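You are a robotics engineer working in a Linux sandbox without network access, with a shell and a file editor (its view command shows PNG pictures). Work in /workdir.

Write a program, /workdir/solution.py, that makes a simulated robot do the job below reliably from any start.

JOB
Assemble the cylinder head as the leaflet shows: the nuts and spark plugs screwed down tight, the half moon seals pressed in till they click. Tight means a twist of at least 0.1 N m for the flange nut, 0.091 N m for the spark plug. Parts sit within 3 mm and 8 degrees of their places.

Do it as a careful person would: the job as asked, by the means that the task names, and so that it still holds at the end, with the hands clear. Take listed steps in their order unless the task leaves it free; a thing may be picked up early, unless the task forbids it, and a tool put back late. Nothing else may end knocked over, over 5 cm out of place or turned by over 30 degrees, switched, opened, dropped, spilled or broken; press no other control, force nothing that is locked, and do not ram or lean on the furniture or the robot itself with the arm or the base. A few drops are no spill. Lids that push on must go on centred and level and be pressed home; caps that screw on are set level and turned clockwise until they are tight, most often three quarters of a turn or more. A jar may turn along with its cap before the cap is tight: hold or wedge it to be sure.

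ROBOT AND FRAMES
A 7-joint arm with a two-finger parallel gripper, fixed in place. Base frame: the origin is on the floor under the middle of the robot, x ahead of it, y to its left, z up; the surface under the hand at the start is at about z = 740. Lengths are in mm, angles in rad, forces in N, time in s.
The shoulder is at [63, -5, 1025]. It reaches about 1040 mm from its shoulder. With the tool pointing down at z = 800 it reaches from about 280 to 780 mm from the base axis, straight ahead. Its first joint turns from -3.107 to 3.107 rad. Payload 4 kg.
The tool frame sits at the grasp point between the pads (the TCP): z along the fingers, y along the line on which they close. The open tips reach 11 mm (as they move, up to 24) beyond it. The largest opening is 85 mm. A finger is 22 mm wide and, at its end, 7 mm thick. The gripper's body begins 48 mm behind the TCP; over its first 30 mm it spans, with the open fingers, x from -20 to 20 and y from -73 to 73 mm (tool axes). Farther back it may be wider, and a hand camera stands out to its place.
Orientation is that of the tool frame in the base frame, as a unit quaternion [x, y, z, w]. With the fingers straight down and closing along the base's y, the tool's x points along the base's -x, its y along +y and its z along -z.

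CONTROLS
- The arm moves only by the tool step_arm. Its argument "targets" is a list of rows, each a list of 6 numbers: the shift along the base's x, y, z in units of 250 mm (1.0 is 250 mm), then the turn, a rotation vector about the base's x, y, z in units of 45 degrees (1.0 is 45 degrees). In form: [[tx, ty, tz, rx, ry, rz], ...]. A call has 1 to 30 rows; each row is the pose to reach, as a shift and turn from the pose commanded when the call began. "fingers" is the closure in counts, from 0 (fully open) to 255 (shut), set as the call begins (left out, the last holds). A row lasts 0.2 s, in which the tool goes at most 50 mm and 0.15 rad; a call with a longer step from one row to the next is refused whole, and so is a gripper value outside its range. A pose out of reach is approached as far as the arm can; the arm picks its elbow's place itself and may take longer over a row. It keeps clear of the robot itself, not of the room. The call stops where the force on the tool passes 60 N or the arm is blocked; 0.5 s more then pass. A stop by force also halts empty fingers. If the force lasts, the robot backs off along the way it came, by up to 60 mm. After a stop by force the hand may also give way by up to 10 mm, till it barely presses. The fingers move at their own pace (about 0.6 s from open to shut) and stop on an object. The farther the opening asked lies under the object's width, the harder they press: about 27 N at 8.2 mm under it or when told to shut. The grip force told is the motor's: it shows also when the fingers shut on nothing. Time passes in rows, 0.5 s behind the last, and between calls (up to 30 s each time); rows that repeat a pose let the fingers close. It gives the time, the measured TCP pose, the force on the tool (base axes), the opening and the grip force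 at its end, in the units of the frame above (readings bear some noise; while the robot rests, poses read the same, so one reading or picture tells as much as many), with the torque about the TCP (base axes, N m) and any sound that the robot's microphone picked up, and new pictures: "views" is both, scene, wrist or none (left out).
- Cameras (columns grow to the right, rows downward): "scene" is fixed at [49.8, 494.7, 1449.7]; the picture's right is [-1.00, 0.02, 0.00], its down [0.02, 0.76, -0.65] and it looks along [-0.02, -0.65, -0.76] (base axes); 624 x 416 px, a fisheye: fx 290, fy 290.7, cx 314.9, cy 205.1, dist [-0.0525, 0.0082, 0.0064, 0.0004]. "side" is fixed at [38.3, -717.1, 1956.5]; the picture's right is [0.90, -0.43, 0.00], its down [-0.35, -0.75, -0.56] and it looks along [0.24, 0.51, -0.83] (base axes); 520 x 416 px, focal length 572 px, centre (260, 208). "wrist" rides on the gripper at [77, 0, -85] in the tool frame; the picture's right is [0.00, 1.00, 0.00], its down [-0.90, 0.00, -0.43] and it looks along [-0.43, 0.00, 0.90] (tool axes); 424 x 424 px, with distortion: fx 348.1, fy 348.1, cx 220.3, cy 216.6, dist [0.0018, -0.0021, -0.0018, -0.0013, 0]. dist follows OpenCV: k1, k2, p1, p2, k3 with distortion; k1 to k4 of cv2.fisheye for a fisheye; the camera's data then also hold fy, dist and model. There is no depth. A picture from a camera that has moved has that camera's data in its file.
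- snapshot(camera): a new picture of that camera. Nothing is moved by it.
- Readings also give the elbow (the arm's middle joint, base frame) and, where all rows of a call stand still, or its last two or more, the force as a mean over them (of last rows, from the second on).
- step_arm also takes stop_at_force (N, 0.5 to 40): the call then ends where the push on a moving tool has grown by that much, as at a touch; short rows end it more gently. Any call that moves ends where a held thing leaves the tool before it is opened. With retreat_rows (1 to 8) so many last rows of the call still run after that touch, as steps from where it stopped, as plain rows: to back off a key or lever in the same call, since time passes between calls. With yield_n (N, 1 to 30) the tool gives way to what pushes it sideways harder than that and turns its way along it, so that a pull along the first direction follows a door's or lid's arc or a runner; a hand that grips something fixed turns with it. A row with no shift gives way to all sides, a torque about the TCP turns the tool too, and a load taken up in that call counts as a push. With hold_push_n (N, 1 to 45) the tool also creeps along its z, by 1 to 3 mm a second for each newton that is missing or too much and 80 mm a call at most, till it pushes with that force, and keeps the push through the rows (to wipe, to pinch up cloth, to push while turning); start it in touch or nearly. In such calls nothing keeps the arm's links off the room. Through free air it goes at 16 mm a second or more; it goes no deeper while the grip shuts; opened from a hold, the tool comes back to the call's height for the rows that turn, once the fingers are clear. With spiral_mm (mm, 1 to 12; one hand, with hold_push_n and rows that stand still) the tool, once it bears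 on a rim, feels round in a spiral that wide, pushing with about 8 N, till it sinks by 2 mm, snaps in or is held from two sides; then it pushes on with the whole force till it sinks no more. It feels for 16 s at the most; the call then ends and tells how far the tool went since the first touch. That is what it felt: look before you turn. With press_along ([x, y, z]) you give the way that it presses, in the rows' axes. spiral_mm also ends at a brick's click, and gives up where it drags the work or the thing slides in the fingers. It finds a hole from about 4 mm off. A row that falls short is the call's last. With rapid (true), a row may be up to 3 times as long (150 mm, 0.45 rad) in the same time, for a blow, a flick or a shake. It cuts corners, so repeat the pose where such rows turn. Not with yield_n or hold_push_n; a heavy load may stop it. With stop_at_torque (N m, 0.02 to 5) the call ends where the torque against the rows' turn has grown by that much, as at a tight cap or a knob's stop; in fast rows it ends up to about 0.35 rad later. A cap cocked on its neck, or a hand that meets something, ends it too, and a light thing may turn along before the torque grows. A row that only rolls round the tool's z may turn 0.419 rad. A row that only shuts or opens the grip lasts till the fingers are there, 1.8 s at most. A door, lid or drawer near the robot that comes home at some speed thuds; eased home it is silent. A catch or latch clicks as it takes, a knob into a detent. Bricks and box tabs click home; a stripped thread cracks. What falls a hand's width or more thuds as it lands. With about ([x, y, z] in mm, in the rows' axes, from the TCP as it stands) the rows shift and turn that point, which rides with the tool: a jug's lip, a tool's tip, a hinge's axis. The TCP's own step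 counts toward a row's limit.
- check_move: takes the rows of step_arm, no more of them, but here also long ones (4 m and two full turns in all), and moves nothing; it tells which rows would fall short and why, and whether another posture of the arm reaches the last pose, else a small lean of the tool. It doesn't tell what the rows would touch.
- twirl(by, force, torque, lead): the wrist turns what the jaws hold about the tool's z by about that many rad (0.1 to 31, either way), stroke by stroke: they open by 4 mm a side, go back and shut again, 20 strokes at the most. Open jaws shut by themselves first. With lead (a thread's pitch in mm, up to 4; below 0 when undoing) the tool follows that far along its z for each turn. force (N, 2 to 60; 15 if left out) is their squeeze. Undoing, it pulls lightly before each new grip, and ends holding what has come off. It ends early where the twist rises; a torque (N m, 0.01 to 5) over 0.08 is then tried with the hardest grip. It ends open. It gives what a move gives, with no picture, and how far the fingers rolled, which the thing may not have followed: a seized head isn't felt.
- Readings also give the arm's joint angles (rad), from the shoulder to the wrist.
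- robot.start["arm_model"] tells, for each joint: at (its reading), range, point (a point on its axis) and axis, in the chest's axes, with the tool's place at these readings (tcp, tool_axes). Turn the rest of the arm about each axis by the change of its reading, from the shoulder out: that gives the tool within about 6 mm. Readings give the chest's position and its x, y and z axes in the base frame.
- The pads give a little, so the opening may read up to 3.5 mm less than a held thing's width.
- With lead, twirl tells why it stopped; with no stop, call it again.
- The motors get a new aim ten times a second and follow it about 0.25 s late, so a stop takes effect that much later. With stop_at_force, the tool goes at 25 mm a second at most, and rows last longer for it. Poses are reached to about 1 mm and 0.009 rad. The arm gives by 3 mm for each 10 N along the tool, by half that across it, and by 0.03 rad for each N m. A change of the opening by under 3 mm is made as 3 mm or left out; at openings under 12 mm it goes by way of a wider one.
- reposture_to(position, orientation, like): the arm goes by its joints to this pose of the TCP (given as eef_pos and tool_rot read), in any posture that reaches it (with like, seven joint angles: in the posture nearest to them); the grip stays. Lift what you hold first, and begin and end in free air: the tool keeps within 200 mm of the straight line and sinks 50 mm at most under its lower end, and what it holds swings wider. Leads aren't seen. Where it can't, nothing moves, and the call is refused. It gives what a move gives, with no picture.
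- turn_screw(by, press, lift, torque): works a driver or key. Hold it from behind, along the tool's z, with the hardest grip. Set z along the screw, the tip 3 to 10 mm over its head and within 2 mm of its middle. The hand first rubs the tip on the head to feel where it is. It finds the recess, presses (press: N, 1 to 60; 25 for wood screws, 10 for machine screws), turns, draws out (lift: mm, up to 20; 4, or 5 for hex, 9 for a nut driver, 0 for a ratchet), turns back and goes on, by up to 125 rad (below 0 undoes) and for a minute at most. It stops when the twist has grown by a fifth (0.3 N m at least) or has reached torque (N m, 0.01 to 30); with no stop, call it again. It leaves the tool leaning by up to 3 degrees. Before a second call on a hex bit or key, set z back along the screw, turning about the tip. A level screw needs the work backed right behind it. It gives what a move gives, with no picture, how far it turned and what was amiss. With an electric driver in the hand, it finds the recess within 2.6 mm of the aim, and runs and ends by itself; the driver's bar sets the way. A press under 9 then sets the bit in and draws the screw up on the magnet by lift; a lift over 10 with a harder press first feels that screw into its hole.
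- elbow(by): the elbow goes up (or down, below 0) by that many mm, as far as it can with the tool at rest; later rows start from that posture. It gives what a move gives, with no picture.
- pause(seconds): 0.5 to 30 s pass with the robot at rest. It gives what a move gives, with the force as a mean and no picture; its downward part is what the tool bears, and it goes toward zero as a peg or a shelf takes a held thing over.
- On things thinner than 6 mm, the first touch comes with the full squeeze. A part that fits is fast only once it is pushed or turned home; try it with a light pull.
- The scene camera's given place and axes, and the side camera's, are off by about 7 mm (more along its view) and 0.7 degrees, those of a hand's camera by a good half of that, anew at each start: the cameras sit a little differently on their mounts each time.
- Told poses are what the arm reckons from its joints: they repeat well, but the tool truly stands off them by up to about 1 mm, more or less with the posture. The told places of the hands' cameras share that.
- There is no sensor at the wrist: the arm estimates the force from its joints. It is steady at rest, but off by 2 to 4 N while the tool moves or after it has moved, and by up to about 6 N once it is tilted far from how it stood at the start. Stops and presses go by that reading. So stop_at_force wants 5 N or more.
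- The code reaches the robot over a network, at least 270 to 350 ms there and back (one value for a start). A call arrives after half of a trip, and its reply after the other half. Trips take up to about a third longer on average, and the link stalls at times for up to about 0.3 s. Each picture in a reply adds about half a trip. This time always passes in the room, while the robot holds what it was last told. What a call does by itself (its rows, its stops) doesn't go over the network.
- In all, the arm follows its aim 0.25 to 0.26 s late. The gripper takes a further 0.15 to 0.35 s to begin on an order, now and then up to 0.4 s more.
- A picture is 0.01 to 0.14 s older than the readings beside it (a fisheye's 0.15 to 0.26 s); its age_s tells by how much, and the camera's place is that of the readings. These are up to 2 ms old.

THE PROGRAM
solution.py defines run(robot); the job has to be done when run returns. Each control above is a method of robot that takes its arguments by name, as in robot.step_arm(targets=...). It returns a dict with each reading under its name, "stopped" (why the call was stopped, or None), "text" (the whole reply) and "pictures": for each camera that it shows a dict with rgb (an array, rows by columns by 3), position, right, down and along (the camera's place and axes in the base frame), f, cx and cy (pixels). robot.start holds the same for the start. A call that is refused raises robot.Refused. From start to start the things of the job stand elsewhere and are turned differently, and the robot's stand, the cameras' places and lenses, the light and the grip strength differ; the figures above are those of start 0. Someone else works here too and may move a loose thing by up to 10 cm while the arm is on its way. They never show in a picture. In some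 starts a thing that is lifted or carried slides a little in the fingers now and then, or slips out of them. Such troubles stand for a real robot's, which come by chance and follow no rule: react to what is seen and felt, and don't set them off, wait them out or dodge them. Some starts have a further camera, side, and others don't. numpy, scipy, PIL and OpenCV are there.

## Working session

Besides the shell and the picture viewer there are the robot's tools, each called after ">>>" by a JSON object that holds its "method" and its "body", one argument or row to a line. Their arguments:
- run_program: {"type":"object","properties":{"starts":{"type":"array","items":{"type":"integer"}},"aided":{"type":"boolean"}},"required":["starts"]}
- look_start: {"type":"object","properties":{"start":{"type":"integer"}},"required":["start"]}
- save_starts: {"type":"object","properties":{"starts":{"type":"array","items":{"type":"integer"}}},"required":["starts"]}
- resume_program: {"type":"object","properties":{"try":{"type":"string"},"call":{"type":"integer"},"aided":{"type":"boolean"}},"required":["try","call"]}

Start 0 reads:
clock: 0.0
eef_pos: [455.6, 295.4, 1032.6]
tool_rot: [-0.001, 1.0, 0.0, -0.001]
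ft_force: [0.0, 0.0, 0.0]
ft_torque: [0.0, 0.0, 0.0]
grip_width: 85.3
gripper_force: 0.0
joint angles: [0.511, 0.468, -0.209, 1.302, 0.096, 1.382, 2.426]
elbow: [227.1, 88.0, 1400.9]
chest position: [-0.3, 0.1, 1024.8]
chest axes: [[1.0, 0.0004, 0.0], [-0.0004, 1.0, 0.0], [0.0, 0.0, 1.0]]
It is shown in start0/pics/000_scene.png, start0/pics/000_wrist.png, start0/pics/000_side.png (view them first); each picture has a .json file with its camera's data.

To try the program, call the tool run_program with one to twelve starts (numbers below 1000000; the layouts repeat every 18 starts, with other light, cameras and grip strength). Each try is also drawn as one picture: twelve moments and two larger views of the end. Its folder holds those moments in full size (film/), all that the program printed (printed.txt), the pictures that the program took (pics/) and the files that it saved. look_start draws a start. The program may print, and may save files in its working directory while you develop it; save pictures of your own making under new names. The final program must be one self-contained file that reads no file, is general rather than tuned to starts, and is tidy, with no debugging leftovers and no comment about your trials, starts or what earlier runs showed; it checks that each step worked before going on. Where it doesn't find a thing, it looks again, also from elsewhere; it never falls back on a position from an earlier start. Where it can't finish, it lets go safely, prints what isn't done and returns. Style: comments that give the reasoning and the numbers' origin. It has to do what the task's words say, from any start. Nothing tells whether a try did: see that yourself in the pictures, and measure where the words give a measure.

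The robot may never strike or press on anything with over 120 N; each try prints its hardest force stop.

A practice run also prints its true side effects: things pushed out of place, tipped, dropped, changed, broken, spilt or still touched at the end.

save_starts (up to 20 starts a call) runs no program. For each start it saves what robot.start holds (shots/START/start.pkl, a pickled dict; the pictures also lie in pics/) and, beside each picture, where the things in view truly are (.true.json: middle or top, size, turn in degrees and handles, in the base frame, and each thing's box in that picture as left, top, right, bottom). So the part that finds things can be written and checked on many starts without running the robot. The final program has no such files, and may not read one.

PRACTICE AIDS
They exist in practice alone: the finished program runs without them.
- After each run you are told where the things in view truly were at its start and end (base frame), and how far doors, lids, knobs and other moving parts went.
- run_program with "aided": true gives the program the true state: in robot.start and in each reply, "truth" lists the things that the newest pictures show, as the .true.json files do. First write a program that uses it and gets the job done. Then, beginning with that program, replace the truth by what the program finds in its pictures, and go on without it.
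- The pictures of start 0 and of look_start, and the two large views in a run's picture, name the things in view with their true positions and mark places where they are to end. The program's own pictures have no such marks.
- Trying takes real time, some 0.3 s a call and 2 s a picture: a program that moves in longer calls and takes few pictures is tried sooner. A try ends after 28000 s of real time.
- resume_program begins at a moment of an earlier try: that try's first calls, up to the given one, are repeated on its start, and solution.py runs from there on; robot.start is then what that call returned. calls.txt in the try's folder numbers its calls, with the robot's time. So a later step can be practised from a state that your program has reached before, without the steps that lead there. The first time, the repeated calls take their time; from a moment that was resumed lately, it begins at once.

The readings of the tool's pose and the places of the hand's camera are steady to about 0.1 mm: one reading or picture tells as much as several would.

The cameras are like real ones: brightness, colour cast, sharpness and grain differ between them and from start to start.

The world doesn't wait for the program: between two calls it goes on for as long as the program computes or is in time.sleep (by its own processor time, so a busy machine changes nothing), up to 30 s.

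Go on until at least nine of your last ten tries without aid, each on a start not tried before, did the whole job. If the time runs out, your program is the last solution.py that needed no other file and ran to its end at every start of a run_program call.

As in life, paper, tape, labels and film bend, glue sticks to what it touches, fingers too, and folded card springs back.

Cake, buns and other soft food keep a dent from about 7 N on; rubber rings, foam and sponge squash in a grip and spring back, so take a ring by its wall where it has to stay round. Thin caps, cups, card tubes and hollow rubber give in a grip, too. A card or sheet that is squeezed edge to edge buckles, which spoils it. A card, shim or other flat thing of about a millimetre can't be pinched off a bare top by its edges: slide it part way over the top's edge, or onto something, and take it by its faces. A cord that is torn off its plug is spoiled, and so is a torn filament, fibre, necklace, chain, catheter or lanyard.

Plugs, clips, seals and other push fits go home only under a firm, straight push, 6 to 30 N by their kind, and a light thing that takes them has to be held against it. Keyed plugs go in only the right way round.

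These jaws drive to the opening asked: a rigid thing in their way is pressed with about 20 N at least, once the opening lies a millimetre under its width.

```bash
cd /workdir; ls -laR . | head -50; cat start0/pics/*.json; nproc; free -g; python3 -c "import cv2, scipy, numpy; print(cv2.__version__, scipy.__version__, numpy.__version__)"; python3 --version
```

```text
.:
total 16
drwxr-xr-x  4 agent agent 4096 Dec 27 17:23 .
drwxr-xr-x 22 root  root  4096 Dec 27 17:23 ..
drwxr-xr-x  2 agent agent 4096 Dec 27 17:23 pics
drwxr-xr-x  3 agent agent 4096 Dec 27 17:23 start0

./pics:
total 8
drwxr-xr-x 2 agent agent 4096 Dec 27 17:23 .
drwxr-xr-x 4 agent agent 4096 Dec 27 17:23 ..

./start0:
total 12
drwxr-xr-x 3 agent agent 4096 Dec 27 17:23 .
drwxr-xr-x 4 agent agent 4096 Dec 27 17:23 ..
drwxr-xr-x 2 agent agent 4096 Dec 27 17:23 pics

./start0/pics:
total 1036
drwxr-xr-x 2 agent agent   4096 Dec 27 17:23 .
drwxr-xr-x 3 agent agent   4096 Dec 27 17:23 ..
-rw-r--r-- 1 agent agent    271 Jan  1  1970 000_scene.json
-rw-r--r-- 1 agent agent 384135 Jan  1  1970 000_scene.png
-rw-r--r-- 1 agent agent    194 Jan  1  1970 000_side.json
-rw-r--r-- 1 agent agent 406421 Jan  1  1970 000_side.png
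-rw-r--r-- 1 agent agent    274 Jan  1  1970 000_wrist.json
-rw-r--r-- 1 agent agent 245502 Jan  1  1970 000_wrist.png
{"position": [49.8, 494.7, 1449.7], "right": [-0.9997, 0.0243, 0.0], "down": [0.0186, 0.7636, -0.6454], "along": [-0.0157, -0.6452, -0.7639], "f": 290.0, "cx": 314.9, "cy": 205.1, "fy": 290.7, "dist": [-0.0525, 0.0082, 0.0064, 0.0004], "model": "fisheye", "age_s": 0.209}{"position": [38.3, -717.1, 1956.5], "right": [0.9038, -0.428, 0.0], "down": [-0.3547, -0.749, -0.5596], "along": [0.2395, 0.5058, -0.8288], "f": 571.5, "cx": 260.0, "cy": 208.0, "age_s": 0.025}{"position": [379.1, 294.9, 1117.2], "right": [-0.0009, 1.0, -0.0015], "down": [0.9026, 0.0015, 0.4306], "along": [0.4306, -0.001, -0.9026], "f": 348.1, "cx": 220.3, "cy": 216.6, "fy": 348.1, "dist": [0.0018, -0.0021, -0.0018, -0.0013, 0], "model": "radial", "age_s": 0.046}2
               total        used        free      shared  buff/cache   available
Mem:               3           0           3           0           0           3
Swap:              0           0           0
4.12.0 1.16.1 2.3.5
Python 3.13.15
```

View /workdir/start0/pics/000_scene.png

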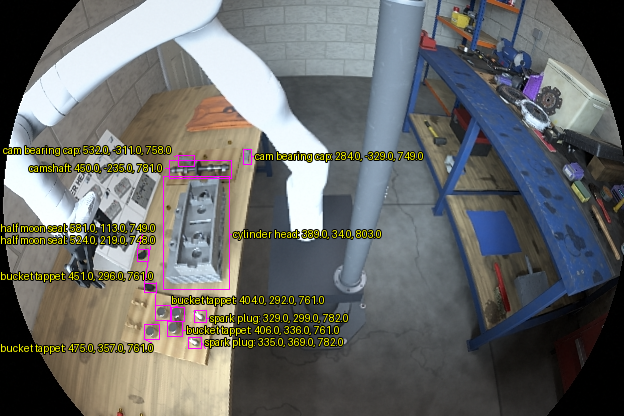

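View /workdir/start0/pics/000_wrist.png

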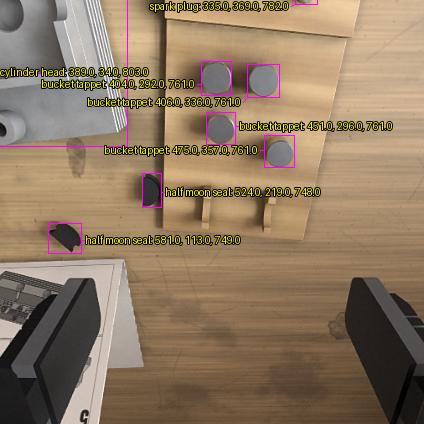

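View /workdir/start0/pics/000_side.png

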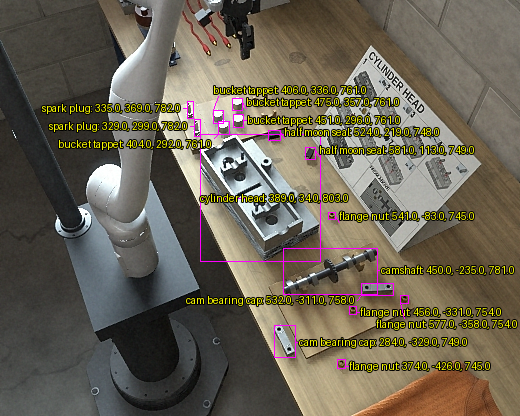

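>>> {"method": "save_starts", "body": {
  "starts": [0,1,2,3,4,5,6,7,8,9,10,11,12,13,14,15,16,17]
}}

```text
shots/0: start.pkl, pics/000_scene.true.json, pics/000_wrist.true.json, pics/000_side.true.json
shots/1: start.pkl, pics/000_scene.true.json, pics/000_wrist.true.json, pics/000_side.true.json
shots/2: start.pkl, pics/000_scene.true.json, pics/000_wrist.true.json, pics/000_side.true.json
shots/3: start.pkl, pics/000_scene.true.json, pics/000_wrist.true.json, pics/000_side.true.json
shots/4: start.pkl, pics/000_scene.true.json, pics/000_wrist.true.json, pics/000_side.true.json
shots/5: start.pkl, pics/000_scene.true.json, pics/000_wrist.true.json, pics/000_side.true.json
shots/6: start.pkl, pics/000_scene.true.json, pics/000_wrist.true.json, pics/000_side.true.json
shots/7: start.pkl, pics/000_scene.true.json, pics/000_wrist.true.json, pics/000_side.true.json
shots/8: start.pkl, pics/000_scene.true.json, pics/000_wrist.true.json, pics/000_side.true.json
shots/9: start.pkl, pics/000_scene.true.json, pics/000_wrist.true.json, pics/000_side.true.json
shots/10: start.pkl, pics/000_scene.true.json, pics/000_wrist.true.json, pics/000_side.true.json
shots/11: start.pkl, pics/000_scene.true.json, pics/000_wrist.true.json, pics/000_side.true.json
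shots/12: start.pkl, pics/000_scene.true.json, pics/000_wrist.true.json, pics/000_side.true.json
shots/13: start.pkl, pics/000_scene.true.json, pics/000_wrist.true.json, pics/000_side.true.json
shots/14: start.pkl, pics/000_scene.true.json, pics/000_wrist.true.json, pics/000_side.true.json
shots/15: start.pkl, pics/000_scene.true.json, pics/000_wrist.true.json, pics/000_side.true.json
shots/16: start.pkl, pics/000_scene.true.json, pics/000_wrist.true.json, pics/000_side.true.json
shots/17: start.pkl, pics/000_scene.true.json, pics/000_wrist.true.json, pics/000_side.true.json
```

>>> {"method": "look_start", "body": {
  "start": 1
}}

```text
clock: 0.0
eef_pos: [206.4, -314.5, 1105.9]
tool_rot: [0.0, 1.0, 0.0, 0.0]
ft_force: [0.0, 0.0, 0.0]
ft_torque: [0.0, 0.0, 0.0]
grip_width: 85.3
gripper_force: 0.1
joint angles: [-1.108, 0.079, 0.035, 1.583, -0.003, 1.478, -1.997]
elbow: [69.9, -31.9, 1444.1]
chest position: [0.0, -0.1, 1024.7]
chest axes: [[1.0, 0.0, 0.0], [0.0, 1.0, 0.0], [0.0, 0.0, 1.0]]
pictures: runs/002_start1/pics/000_scene.png, runs/002_start1/pics/000_wrist.png, runs/002_start1/pics/000_side.png
```

```bash
cd /workdir; ls -R shots/0 runs; for f in shots/0/pics/*.true.json; do echo $f; cat $f; echo; done; python3 -c "
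import pickle
d=pickle.load(open('shots/0/start.pkl','rb'))
for k,v in d.items():
    if k=='pictures':
        for c,p in v.items(): print(c,{a:(b if a!='rgb' else b.shape) for a,b in p.items()})
    else: print(k,v)
"
```

```text
runs:
002_start1

runs/002_start1:
pics

runs/002_start1/pics:
000_scene.json
000_scene.png
000_side.json
000_side.png
000_wrist.json
000_wrist.png

shots/0:
pics
start.pkl

shots/0/pics:
000_scene.json
000_scene.png
000_scene.true.json
000_side.json
000_side.png
000_side.true.json
000_wrist.json
000_wrist.png
000_wrist.true.json
shots/0/pics/000_scene.true.json
{"time_s": 0.0, "things": [{"name": "cylinder head", "centre": [389.0, 34.0, 803.0], "size": [316.0, 160.0, 126.0], "yaw": 97.0, "tilt": 0, "foot_top_z": [740.0, 865.0], "box": [163, 176, 229, 289]}, {"name": "bucket tappet", "centre": [406.0, 336.0, 761.0], "size": [28.0, 28.0, 24.0], "yaw": -175.0, "tilt": 0, "foot_top_z": [749.0, 773.0], "box": [167, 321, 182, 336]}, {"name": "bucket tappet", "centre": [404.0, 292.0, 761.0], "size": [28.0, 28.0, 24.0], "yaw": -95.0, "tilt": 0, "foot_top_z": [749.0, 773.0], "box": [171, 307, 184, 321]}, {"name": "bucket tappet", "centre": [475.0, 357.0, 761.0], "size": [28.0, 28.0, 24.0], "yaw": -95.0, "tilt": 0, "foot_top_z": [749.0, 773.0], "box": [144, 324, 159, 339]}, {"name": "bucket tappet", "centre": [451.0, 296.0, 761.0], "size": [28.0, 28.0, 24.0], "yaw": 65.0, "tilt": 0, "foot_top_z": [749.0, 773.0], "box": [155, 305, 170, 320]}, {"name": "camshaft", "centre": [450.0, -235.0, 781.0], "size": [240.0, 57.0, 57.0], "yaw": 0.0, "tilt": 0, "foot_top_z": [752.0, 809.0], "box": [169, 160, 231, 178]}, {"name": "cam bearing cap", "centre": [284.0, -329.0, 749.0], "size": [18.0, 68.0, 18.0], "yaw": 0.0, "tilt": 0, "foot_top_z": [740.0, 758.0], "box":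 [243, 149, 251, 164]}, {"name": "cam bearing cap", "centre": [532.0, -311.0, 758.0], "size": [18.0, 68.0, 18.0], "yaw": -112.0, "tilt": 0, "foot_top_z": [749.0, 767.0], "box": [178, 155, 194, 166]}, {"name": "flange nut", "centre": [456.0, -331.0, 754.0], "size": [17.0, 17.0, 11.0], "yaw": -54.0, "tilt": 0, "foot_top_z": [749.0, 760.0]}, {"name": "flange nut", "centre": [577.0, -358.0, 754.0], "size": [17.0, 17.0, 11.0], "yaw": -117.0, "tilt": 0, "foot_top_z": [749.0, 760.0]}, {"name": "flange nut", "centre": [374.0, -426.0, 745.0], "size": [17.0, 17.0, 11.0], "yaw": -72.0, "tilt": 0, "foot_top_z": [740.0, 751.0]}, {"name": "flange nut", "centre": [541.0, -83.0, 745.0], "size": [17.0, 17.0, 11.0], "yaw": 86.0, "tilt": 0, "foot_top_z": [740.0, 751.0]}, {"name": "spark plug", "centre": [335.0, 369.0, 782.0], "size": [17.0, 18.0, 69.0], "yaw": -95.0, "tilt": 0, "foot_top_z": [748.0, 817.0], "box": [188, 337, 201, 348]}, {"name": "spark plug", "centre": [329.0, 299.0, 782.0], "size": [17.0, 18.0, 69.0], "yaw": -95.0, "tilt": 0, "foot_top_z": [748.0, 817.0], "box": [194, 310, 206, 322]}, {"name": "half moon seal", "centre": [524.0, 219.0, 748.0], "size": [15.0, 35.0, 18.0], "yaw": -94.0, "tilt": 90, "foot_top_z": [740.0, 755.0], "box": [144, 283, 156, 292]}, {"name": "half moon seal", "centre": [581.0, 113.0, 749.0], "size": [15.0, 35.0, 18.0], "yaw": 129.0, "tilt": 0, "foot_top_z": [740.0, 758.0], "box": [137, 249, 148, 261]}]}
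shots/0/pics/000_side.true.json
{"time_s": 0.0, "things": [{"name": "cylinder head", "centre": [389.0, 34.0, 803.0], "size": [316.0, 160.0, 126.0], "yaw": 97.0, "tilt": 0, "foot_top_z": [740.0, 865.0], "box": [200, 134, 320, 261]}, {"name": "bucket tappet", "centre": [406.0, 336.0, 761.0], "size": [28.0, 28.0, 24.0], "yaw": -175.0, "tilt": 0, "foot_top_z": [749.0, 773.0], "box": [213, 110, 223, 123]}, {"name": "bucket tappet", "centre": [404.0, 292.0, 761.0], "size": [28.0, 28.0, 24.0], "yaw": -95.0, "tilt": 0, "foot_top_z": [749.0, 773.0], "box": [218, 121, 229, 134]}, {"name": "bucket tappet", "centre": [475.0, 357.0, 761.0], "size": [28.0, 28.0, 24.0], "yaw": -95.0, "tilt": 0, "foot_top_z": [749.0, 773.0], "box": [232, 98, 242, 110]}, {"name": "bucket tappet", "centre": [451.0, 296.0, 761.0], "size": [28.0, 28.0, 24.0], "yaw": 65.0, "tilt": 0, "foot_top_z": [749.0, 773.0], "box": [233, 114, 243, 127]}, {"name": "camshaft", "centre": [450.0, -235.0, 781.0], "size": [240.0, 57.0, 57.0], "yaw": 0.0, "tilt": 0, "foot_top_z": [752.0, 809.0], "box": [283, 248, 377, 294]}, {"name": "cam bearing cap", "centre": [284.0, -329.0, 749.0], "size": [18.0, 68.0, 18.0], "yaw": 0.0, "tilt": 0, "foot_top_z": [740.0, 758.0], "box": [274, 325, 295, 357]}, {"name": "cam bearing cap", "centre": [532.0, -311.0, 758.0], "size": [18.0, 68.0, 18.0], "yaw": -112.0, "tilt": 0, "foot_top_z": [749.0, 767.0], "box": [361, 283, 393, 295]}, {"name": "flange nut", "centre": [456.0, -331.0, 754.0], "size": [17.0, 17.0, 11.0], "yaw": -54.0, "tilt": 0, "foot_top_z": [749.0, 760.0], "box": [349, 306, 356, 314]}, {"name": "flange nut", "centre": [577.0, -358.0, 754.0], "size": [17.0, 17.0, 11.0], "yaw": -117.0, "tilt": 0, "foot_top_z": [749.0, 760.0], "box": [400, 295, 408, 303]}, {"name": "flange nut", "centre":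 [374.0, -426.0, 745.0], "size": [17.0, 17.0, 11.0], "yaw": -72.0, "tilt": 0, "foot_top_z": [740.0, 751.0], "box": [337, 359, 345, 368]}, {"name": "flange nut", "centre": [541.0, -83.0, 745.0], "size": [17.0, 17.0, 11.0], "yaw": 86.0, "tilt": 0, "foot_top_z": [740.0, 751.0], "box": [328, 212, 335, 219]}, {"name": "spark plug", "centre": [335.0, 369.0, 782.0], "size": [17.0, 18.0, 69.0], "yaw": -95.0, "tilt": 0, "foot_top_z": [748.0, 817.0], "box": [187, 101, 193, 118]}, {"name": "spark plug", "centre": [329.0, 299.0, 782.0], "size": [17.0, 18.0, 69.0], "yaw": -95.0, "tilt": 0, "foot_top_z": [748.0, 817.0], "box": [194, 119, 200, 136]}, {"name": "half moon seal", "centre": [524.0, 219.0, 748.0], "size": [15.0, 35.0, 18.0], "yaw": -94.0, "tilt": 90, "foot_top_z": [740.0, 755.0], "box": [268, 130, 280, 140]}, {"name": "half moon seal", "centre": [581.0, 113.0, 749.0], "size": [15.0, 35.0, 18.0], "yaw": 129.0, "tilt": 0, "foot_top_z": [740.0, 758.0], "box": [305, 147, 315, 159]}]}
shots/0/pics/000_wrist.true.json
{"time_s": 0.0, "things": [{"name": "cylinder head", "centre": [389.0, 34.0, 803.0], "size": [316.0, 160.0, 126.0], "yaw": 97.0, "tilt": 0, "foot_top_z": [740.0, 865.0], "box": [-2, -6, 127, 146]}, {"name": "bucket tappet", "centre": [406.0, 336.0, 761.0], "size": [28.0, 28.0, 24.0], "yaw": -175.0, "tilt": 0, "foot_top_z": [749.0, 773.0], "box": [247, 64, 279, 97]}, {"name": "bucket tappet", "centre": [404.0, 292.0, 761.0], "size": [28.0, 28.0, 24.0], "yaw": -95.0, "tilt": 0, "foot_top_z": [749.0, 773.0], "box": [201, 61, 231, 95]}, {"name": "bucket tappet", "centre": [475.0, 357.0, 761.0], "size": [28.0, 28.0, 24.0], "yaw": -95.0, "tilt": 0, "foot_top_z": [749.0, 773.0], "box": [264, 135, 294, 167]}, {"name": "bucket tappet", "centre": [451.0, 296.0, 761.0], "size":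 [28.0, 28.0, 24.0], "yaw": 65.0, "tilt": 0, "foot_top_z": [749.0, 773.0], "box": [206, 112, 235, 144]}, {"name": "camshaft", "centre": [450.0, -235.0, 781.0], "size": [240.0, 57.0, 57.0], "yaw": 0.0, "tilt": 0, "foot_top_z": [752.0, 809.0]}, {"name": "cam bearing cap", "centre": [284.0, -329.0, 749.0], "size": [18.0, 68.0, 18.0], "yaw": 0.0, "tilt": 0, "foot_top_z": [740.0, 758.0]}, {"name": "cam bearing cap", "centre": [532.0, -311.0, 758.0], "size": [18.0, 68.0, 18.0], "yaw": -112.0, "tilt": 0, "foot_top_z": [749.0, 767.0]}, {"name": "flange nut", "centre": [456.0, -331.0, 754.0], "size": [17.0, 17.0, 11.0], "yaw": -54.0, "tilt": 0, "foot_top_z": [749.0, 760.0]}, {"name": "flange nut", "centre": [577.0, -358.0, 754.0], "size": [17.0, 17.0, 11.0], "yaw": -117.0, "tilt": 0, "foot_top_z": [749.0, 760.0]}, {"name": "flange nut", "centre": [374.0, -426.0, 745.0], "size": [17.0, 17.0, 11.0], "yaw": -72.0, "tilt": 0, "foot_top_z": [740.0, 751.0]}, {"name": "flange nut", "centre": [541.0, -83.0, 745.0], "size": [17.0, 17.0, 11.0], "yaw": 86.0, "tilt": 0, "foot_top_z": [740.0, 751.0]}, {"name": "spark plug", "centre": [335.0, 369.0, 782.0], "size": [17.0, 18.0, 69.0], "yaw": -95.0, "tilt": 0, "foot_top_z": [748.0, 817.0], "box": [295, -5, 317, 4]}, {"name": "spark plug", "centre": [329.0, 299.0, 782.0], "size": [17.0, 18.0, 69.0], "yaw": -95.0, "tilt": 0, "foot_top_z": [748.0, 817.0]}, {"name": "half moon seal", "centre": [524.0, 219.0, 748.0], "size": [15.0, 35.0, 18.0], "yaw": -94.0, "tilt": 90, "foot_top_z": [740.0, 755.0], "box": [142, 173, 161, 207]}, {"name": "half moon seal", "centre": [581.0, 113.0, 749.0], "size": [15.0, 35.0, 18.0], "yaw": 129.0, "tilt": 0, "foot_top_z": [740.0, 758.0], "box": [48, 223, 81, 253]}]}
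stopped None
text clock: 0.0
eef_pos: [455.6, 295.4, 1032.6]
tool_rot: [-0.001, 1.0, 0.0, -0.001]
ft_force: [0.0, 0.0, 0.0]
ft_torque: [0.0, 0.0, 0.0]
grip_width: 85.3
gripper_force: 0.0
joint angles: [0.511, 0.468, -0.209, 1.302, 0.096, 1.382, 2.426]
elbow: [227.1, 88.0, 1400.9]
chest position: [-0.3, 0.1, 1024.8]
chest axes: [[1.0, 0.0004, 0.0], [-0.0004, 1.0, 0.0], [0.0, 0.0, 1.0]]
clock 0.0
eef_pos [455.6, 295.4, 1032.6]
tool_rot [-0.001, 1.0, 0.0, -0.001]
ft_force [0.0, 0.0, 0.0]
ft_torque [0.0, 0.0, 0.0]
grip_width 85.3
gripper_force 0.0
joint angles [0.511, 0.468, -0.209, 1.302, 0.096, 1.382, 2.426]
elbow [227.1, 88.0, 1400.9]
chest position [-0.3, 0.1, 1024.8]
chest axes [[1.0, 0.0004, 0.0], [-0.0004, 1.0, 0.0], [0.0, 0.0, 1.0]]
scene {'position': array([  49.8,  494.7, 1449.7]), 'right': array([-0.9997,  0.0243,  0.    ]), 'down': array([ 0.0186,  0.7636, -0.6454]), 'along': array([-0.0157, -0.6452, -0.7639]), 'f': 290.0, 'cx': 314.9, 'cy': 205.1, 'fy': 290.7, 'dist': array([-0.0525,  0.0082,  0.0064,  0.0004]), 'model': 'fisheye', 'age_s': 0.209, 'rgb': (416, 624, 3)}
wrist {'position': array([ 379.1,  294.9, 1117.2]), 'right': array([-9.0e-04,  1.0e+00, -1.5e-03]), 'down': array([0.9026, 0.0015, 0.4306]), 'along': array([ 0.4306, -0.001 , -0.9026]), 'f': 348.1, 'cx': 220.3, 'cy': 216.6, 'fy': 348.1, 'dist': array([ 0.0018, -0.0021, -0.0018, -0.0013,  0.    ]), 'model': 'radial', 'age_s': 0.046, 'rgb': (424, 424, 3)}
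side {'position': array([  38.3, -717.1, 1956.5]), 'right': array([ 0.9038, -0.428 ,  0.    ]), 'down': array([-0.3547, -0.749 , -0.5596]), 'along': array([ 0.2395,  0.5058, -0.8288]), 'f': 571.5, 'cx': 260.0, 'cy': 208.0, 'age_s': 0.025, 'rgb': (416, 520, 3)}
arm_model {'at': [0.51103, 0.46827, -0.20944, 1.30202, 0.09547, 1.38213, 2.42601], 'range': [[-3.05433, 3.05433], [-2.19911, 2.19911], [-3.05433, 3.05433], [0.03491, 2.53073], [-3.05433, 3.05433], [-2.04204, 2.04204], [-3.05433, 3.05433]], 'point': [[60.0, 0.0, -128.4], [62.6, -4.7, 0.0], [148.6, 36.2, 187.7], [227.3, 87.5, 376.1], [377.6, 226.8, 337.3], [455.9, 295.2, 317.3], [455.6, 295.2, 149.9]], 'axis': [[0.0, 0.0, 1.0], [-0.489, 0.8723, 0.0], [-0.3937, -0.2207, -0.8923], [-0.6401, 0.7625, 0.0938], [-0.7406, -0.6449, 0.1887], [-0.6567, 0.7541, 0.0001], [0.001, 0.0007, 1.0]], 'slides': [False, False, False, False, False, False, False], 'tcp': [455.5, 295.1, 7.8], 'tool_axes': [[-1.0, -0.0009, 0.001], [-0.0009, 1.0, -0.0007], [-0.001, -0.0007, -1.0]]}
```

View /workdir/runs/002_start1/pics/000_scene.png

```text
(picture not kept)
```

View /workdir/runs/002_start1/pics/000_side.png

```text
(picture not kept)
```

```bash
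cd /workdir; cat > ov.py <<'E'
import json,glob,pickle,numpy as np
for s in range(18):
    d=pickle.load(open(f'shots/{s}/start.pkl','rb'))
    print('==',s,d['eef_pos'],d['tool_rot'],d['joint angles'],d['chest position'],list(d['pictures']), d['pictures']['scene']['position'], d['pictures']['wrist']['f'],d['pictures']['wrist']['rgb'].shape)
    seen={}
    for f in glob.glob(f'shots/{s}/pics/*.true.json'):
        for t in json.load(open(f))['things']:
            seen[(t['name'],tuple(t['centre']))]=t
    for k in sorted(seen):
        t=seen[k]; print('   ',t['name'],t['centre'],t['size'],t['yaw'],t['tilt'],t['foot_top_z'], {a:b for a,b in t.items() if a not in('name','centre','size','yaw','tilt','foot_top_z','box')} or '')
E
python3 ov.py > ov.txt; grep '==' ov.txt; grep -E 'cylinder head|camshaft' ov.txt; awk '{print $1,$2}' ov.txt | grep -v == | sort | uniq -c
```

```text
== 0 [455.6, 295.4, 1032.6] [-0.001, 1.0, 0.0, -0.001] [0.511, 0.468, -0.209, 1.302, 0.096, 1.382, 2.426] [-0.3, 0.1, 1024.8] ['scene', 'wrist', 'side'] [  49.8  494.7 1449.7] 348.1 (424, 424, 3)
== 1 [206.4, -314.5, 1105.9] [0.0, 1.0, 0.0, 0.0] [-1.108, 0.079, 0.035, 1.583, -0.003, 1.478, -1.997] [0.0, -0.1, 1024.7] ['scene', 'wrist', 'side'] [ 404.5 -647.4 1449.7] 348.1 (424, 424, 3)
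== 2 [71.7, 369.4, 1093.5] [0.0, 1.0, -0.001, 0.0] [1.524, 0.138, -0.014, 1.557, 0.002, 1.449, 1.604] [0.1, -0.1, 1024.7] ['scene', 'wrist', 'side'] [  54.9  501.8 1289.6] 348.1 (424, 424, 3)
== 3 [282.0, 363.4, 1029.7] [0.0, 1.0, 0.0, 0.0] [0.995, 0.3, -0.033, 1.553, 0.01, 1.288, 2.112] [0.0, -0.1, 1024.7] ['scene', 'wrist', 'side'] [ 394.5 -645.3 1452.1] 348.1 (424, 424, 3)
== 4 [121.0, -443.5, 1047.6] [0.0, 1.0, 0.0, 0.0] [-1.426, 0.339, 0.016, 1.438, -0.005, 1.365, -1.7] [0.1, 0.1, 1024.9] ['scene', 'wrist', 'side'] [ 217.6 -648.  1448.3] 348.1 (424, 424, 3)
== 5 [470.0, 185.5, 1052.3] [0.0, 1.0, -0.001, 0.0] [0.009, 0.414, -0.634, 1.401, 0.244, 1.407, 2.499] [0.1, 0.1, 1024.7] ['scene', 'wrist', 'side'] [  46.6  646.2 1449.5] 348.1 (424, 424, 3)
== 6 [543.2, 8.6, 1008.5] [0.0, 1.0, 0.001, 0.0] [-0.503, 0.602, -0.908, 1.382, 0.469, 1.381, 2.737] [0.2, -0.1, 1024.8] ['scene', 'wrist', 'side'] [ 398.3  494.  1450.7] 348.1 (424, 424, 3)
== 7 [444.7, -117.0, 1115.5] [0.0, 1.0, 0.0, 0.0] [-0.026, 0.209, 0.354, 1.407, -0.073, 1.538, -2.766] [-0.0, 0.1, 1025.0] ['scene', 'wrist', 'side'] [ 403.9 -498.6 1448.9] 348.1 (424, 424, 3)
== 8 [267.9, 370.5, 1095.8] [-0.001, 1.0, -0.001, 0.0] [1.082, 0.269, 0.035, 1.382, -0.009, 1.492, 2.094] [-0.1, 0.0, 1024.8] ['scene', 'wrist', 'side'] [ 222.5  500.7 1288.2] 348.1 (424, 424, 3)
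== 9 [433.0, -155.0, 1069.8] [-0.001, 1.0, 0.0, 0.001] [-0.08, 0.229, 0.408, 1.534, -0.093, 1.398, -2.644] [-0.1, -0.1, 1024.8] ['scene', 'wrist', 'side'] [ 401.9  494.4 1290.3] 348.1 (424, 424, 3)
== 10 [469.6, 17.3, 1054.4] [-0.001, 1.0, -0.001, 0.0] [0.963, 0.597, 1.566, 1.574, -0.597, 1.566, -2.534] [0.1, 0.1, 1024.7] ['scene', 'wrist', 'side'] [ 225.1  494.6 1452.6] 348.1 (424, 424, 3)
== 11 [150.7, 344.8, 1087.4] [0.0, 1.0, 0.0, 0.0] [1.297, 0.108, -0.014, 1.609, 0.002, 1.422, 1.829] [0.1, 0.0, 1024.7] ['scene', 'wrist', 'side'] [ 222.7  496.  1289.4] 348.1 (424, 424, 3)
== 12 [384.0, 285.9, 1116.3] [0.0, 1.0, 0.0, 0.0] [0.639, 0.288, -0.115, 1.293, 0.031, 1.56, 2.393] [0.0, -0.1, 1024.7] ['scene', 'wrist', 'side'] [ 395.3 -496.9 1450.1] 348.1 (424, 424, 3)
== 13 [458.3, 31.7, 1036.3] [-0.001, 1.0, 0.001, -0.001] [-0.684, 0.438, -1.115, 1.595, 0.398, 1.363, 2.663] [0.1, 0.1, 1024.8] ['scene', 'wrist', 'side'] [  46.5  645.3 1450.2] 348.1 (424, 424, 3)
== 14 [417.0, 194.1, 1064.9] [0.0, 1.0, 0.0, 0.0] [0.047, 0.288, -0.604, 1.511, 0.166, 1.393, 2.48] [-0.1, 0.1, 1024.9] ['scene', 'wrist', 'side'] [ 400.1  649.5 1447.8] 348.1 (424, 424, 3)
== 15 [55.4, 456.3, 1029.6] [0.0, 1.0, 0.0, 0.0] [1.552, 0.372, -0.038, 1.45, 0.014, 1.321, 1.552] [-0.0, -0.1, 1024.8] ['scene', 'wrist', 'side'] [  48.8  643.3 1291.4] 348.1 (424, 424, 3)
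== 16 [416.4, 136.0, 1047.3] [-0.001, 1.0, 0.0, 0.0] [-0.405, 0.339, -1.04, 1.623, 0.3, 1.351, 2.468] [0.1, 0.1, 1024.9] ['scene', 'wrist', 'side'] [ 224.7  498.  1449.6] 348.1 (424, 424, 3)
== 17 [419.7, 187.1, 1066.8] [-0.001, 1.0, 0.0, 0.0] [0.035, 0.284, -0.595, 1.51, 0.161, 1.398, 2.505] [0.0, 0.1, 1024.9] ['scene', 'wrist', 'side'] [ 225.4 -498.6 1450. ] 348.1 (424, 424, 3)
    camshaft [450.0, -235.0, 781.0] [240.0, 57.0, 57.0] 0.0 0 [752.0, 809.0] 
    cylinder head [389.0, 34.0, 803.0] [316.0, 160.0, 126.0] 97.0 0 [740.0, 865.0] 
    camshaft [550.0, -435.0, 781.0] [240.0, 57.0, 57.0] 0.0 0 [752.0, 809.0] 
    cylinder head [542.0, -174.0, 803.0] [316.0, 160.0, 126.0] -71.0 0 [740.0, 865.0] 
    camshaft [661.0, 187.0, 781.0] [240.0, 57.0, 57.0] 45.0 0 [752.0, 809.0] 
    cylinder head [470.0, 350.0, 803.0] [316.0, 160.0, 126.0] -83.0 0 [740.0, 865.0] 
    camshaft [450.0, -235.0, 781.0] [240.0, 57.0, 57.0] 0.0 0 [752.0, 809.0] 
    cylinder head [410.0, -17.0, 803.0] [316.0, 160.0, 126.0] -92.0 0 [740.0, 865.0] 
    camshaft [223.0, -555.0, 781.0] [240.0, 57.0, 57.0] -45.0 0 [752.0, 809.0] 
    cylinder head [410.0, -382.0, 803.0] [316.0, 160.0, 126.0] 64.0 0 [740.0, 865.0] 
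    camshaft [400.0, -335.0, 781.0] [240.0, 57.0, 57.0] 0.0 0 [752.0, 809.0] 
    cylinder head [358.0, -60.0, 803.0] [316.0, 160.0, 126.0] -97.0 0 [740.0, 865.0] 
    camshaft [626.0, 152.0, 781.0] [240.0, 57.0, 57.0] 45.0 0 [752.0, 809.0] 
    cylinder head [486.0, 321.0, 803.0] [316.0, 160.0, 126.0] -45.0 0 [740.0, 865.0] 
    camshaft [450.0, -385.0, 781.0] [240.0, 57.0, 57.0] 0.0 0 [752.0, 809.0] 
    cylinder head [441.0, -119.0, 803.0] [316.0, 160.0, 126.0] 97.0 0 [740.0, 865.0] 
    camshaft [590.0, 187.0, 781.0] [240.0, 57.0, 57.0] 45.0 0 [752.0, 809.0] 
    cylinder head [370.0, 342.0, 803.0] [316.0, 160.0, 126.0] -57.0 0 [740.0, 865.0] 
    camshaft [450.0, -235.0, 781.0] [240.0, 57.0, 57.0] 0.0 0 [752.0, 809.0] 
    cylinder head [443.0, 21.0, 803.0] [316.0, 160.0, 126.0] -88.0 0 [740.0, 865.0] 
    camshaft [696.0, 81.0, 781.0] [240.0, 57.0, 57.0] 45.0 0 [752.0, 809.0] 
    cylinder head [464.0, 230.0, 803.0] [316.0, 160.0, 126.0] -49.0 0 [740.0, 865.0] 
    camshaft [590.0, 187.0, 781.0] [240.0, 57.0, 57.0] 45.0 0 [752.0, 809.0] 
    cylinder head [403.0, 346.0, 803.0] [316.0, 160.0, 126.0] -45.0 0 [740.0, 865.0] 
    camshaft [520.0, 187.0, 781.0] [240.0, 57.0, 57.0] 45.0 0 [752.0, 809.0] 
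    cylinder head [341.0, 354.0, 803.0] [316.0, 160.0, 126.0] -45.0 0 [740.0, 865.0] 
    camshaft [450.0, -285.0, 781.0] [240.0, 57.0, 57.0] 0.0 0 [752.0, 809.0] 
    cylinder head [437.0, -59.0, 803.0] [316.0, 160.0, 126.0] -85.0 0 [740.0, 865.0] 
    camshaft [526.0, 210.0, 781.0] [240.0, 57.0, 57.0] 45.0 0 [752.0, 809.0] 
    cylinder head [380.0, 401.0, 803.0] [316.0, 160.0, 126.0] -34.0 0 [740.0, 865.0] 
    camshaft [624.0, 151.0, 781.0] [240.0, 57.0, 57.0] 47.0 0 [752.0, 809.0] 
    cylinder head [439.0, 294.0, 803.0] [316.0, 160.0, 126.0] -47.0 0 [740.0, 865.0] 
    camshaft [661.0, 117.0, 781.0] [240.0, 57.0, 57.0] 45.0 0 [752.0, 809.0] 
    camshaft board [700.0, 78.0, 760.0] [190.0, 280.0, 41.0] -45.0 0 [740.0, 781.0] 
    cylinder head [512.0, 277.0, 803.0] [316.0, 160.0, 126.0] -44.0 0 [740.0, 865.0] 
    camshaft [400.0, -435.0, 781.0] [240.0, 57.0, 57.0] 0.0 0 [752.0, 809.0] 
    cylinder head [375.0, -184.0, 803.0] [316.0, 160.0, 126.0] -82.0 0 [740.0, 865.0] 
     72 bucket tappet
     36 cam bearing
      1 camshaft [223.0,
      2 camshaft [400.0,
      5 camshaft [450.0,
      1 camshaft [520.0,
      1 camshaft [526.0,
      1 camshaft [550.0,
      2 camshaft [590.0,
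      1 camshaft [624.0,
      1 camshaft [626.0,
      2 camshaft [661.0,
      1 camshaft [696.0,
      1 camshaft board
     18 cylinder head
     71 flange nut
     36 half moon
     36 spark plug
```

```bash
cd /workdir; mkdir -p tmp; python3 -c "
import cv2,numpy as np
ims=[cv2.imread(f'shots/{s}/pics/000_scene.png') for s in range(18)]
print([i.shape for i in ims])
ims=[cv2.resize(i,(624,416)) for i in ims]
for k in range(2):
    a=ims[k*9:k*9+9]
    cv2.imwrite(f'tmp/sc{k}.png',np.vstack([np.hstack(a[i*3:i*3+3]) for i in range(3)]))
"
```

```text
[(416, 624, 3), (416, 624, 3), (416, 624, 3), (416, 624, 3), (416, 624, 3), (416, 624, 3), (416, 624, 3), (416, 624, 3), (416, 624, 3), (416, 624, 3), (416, 624, 3), (416, 624, 3), (416, 624, 3), (416, 624, 3), (416, 624, 3), (416, 624, 3), (416, 624, 3), (416, 624, 3)]
```

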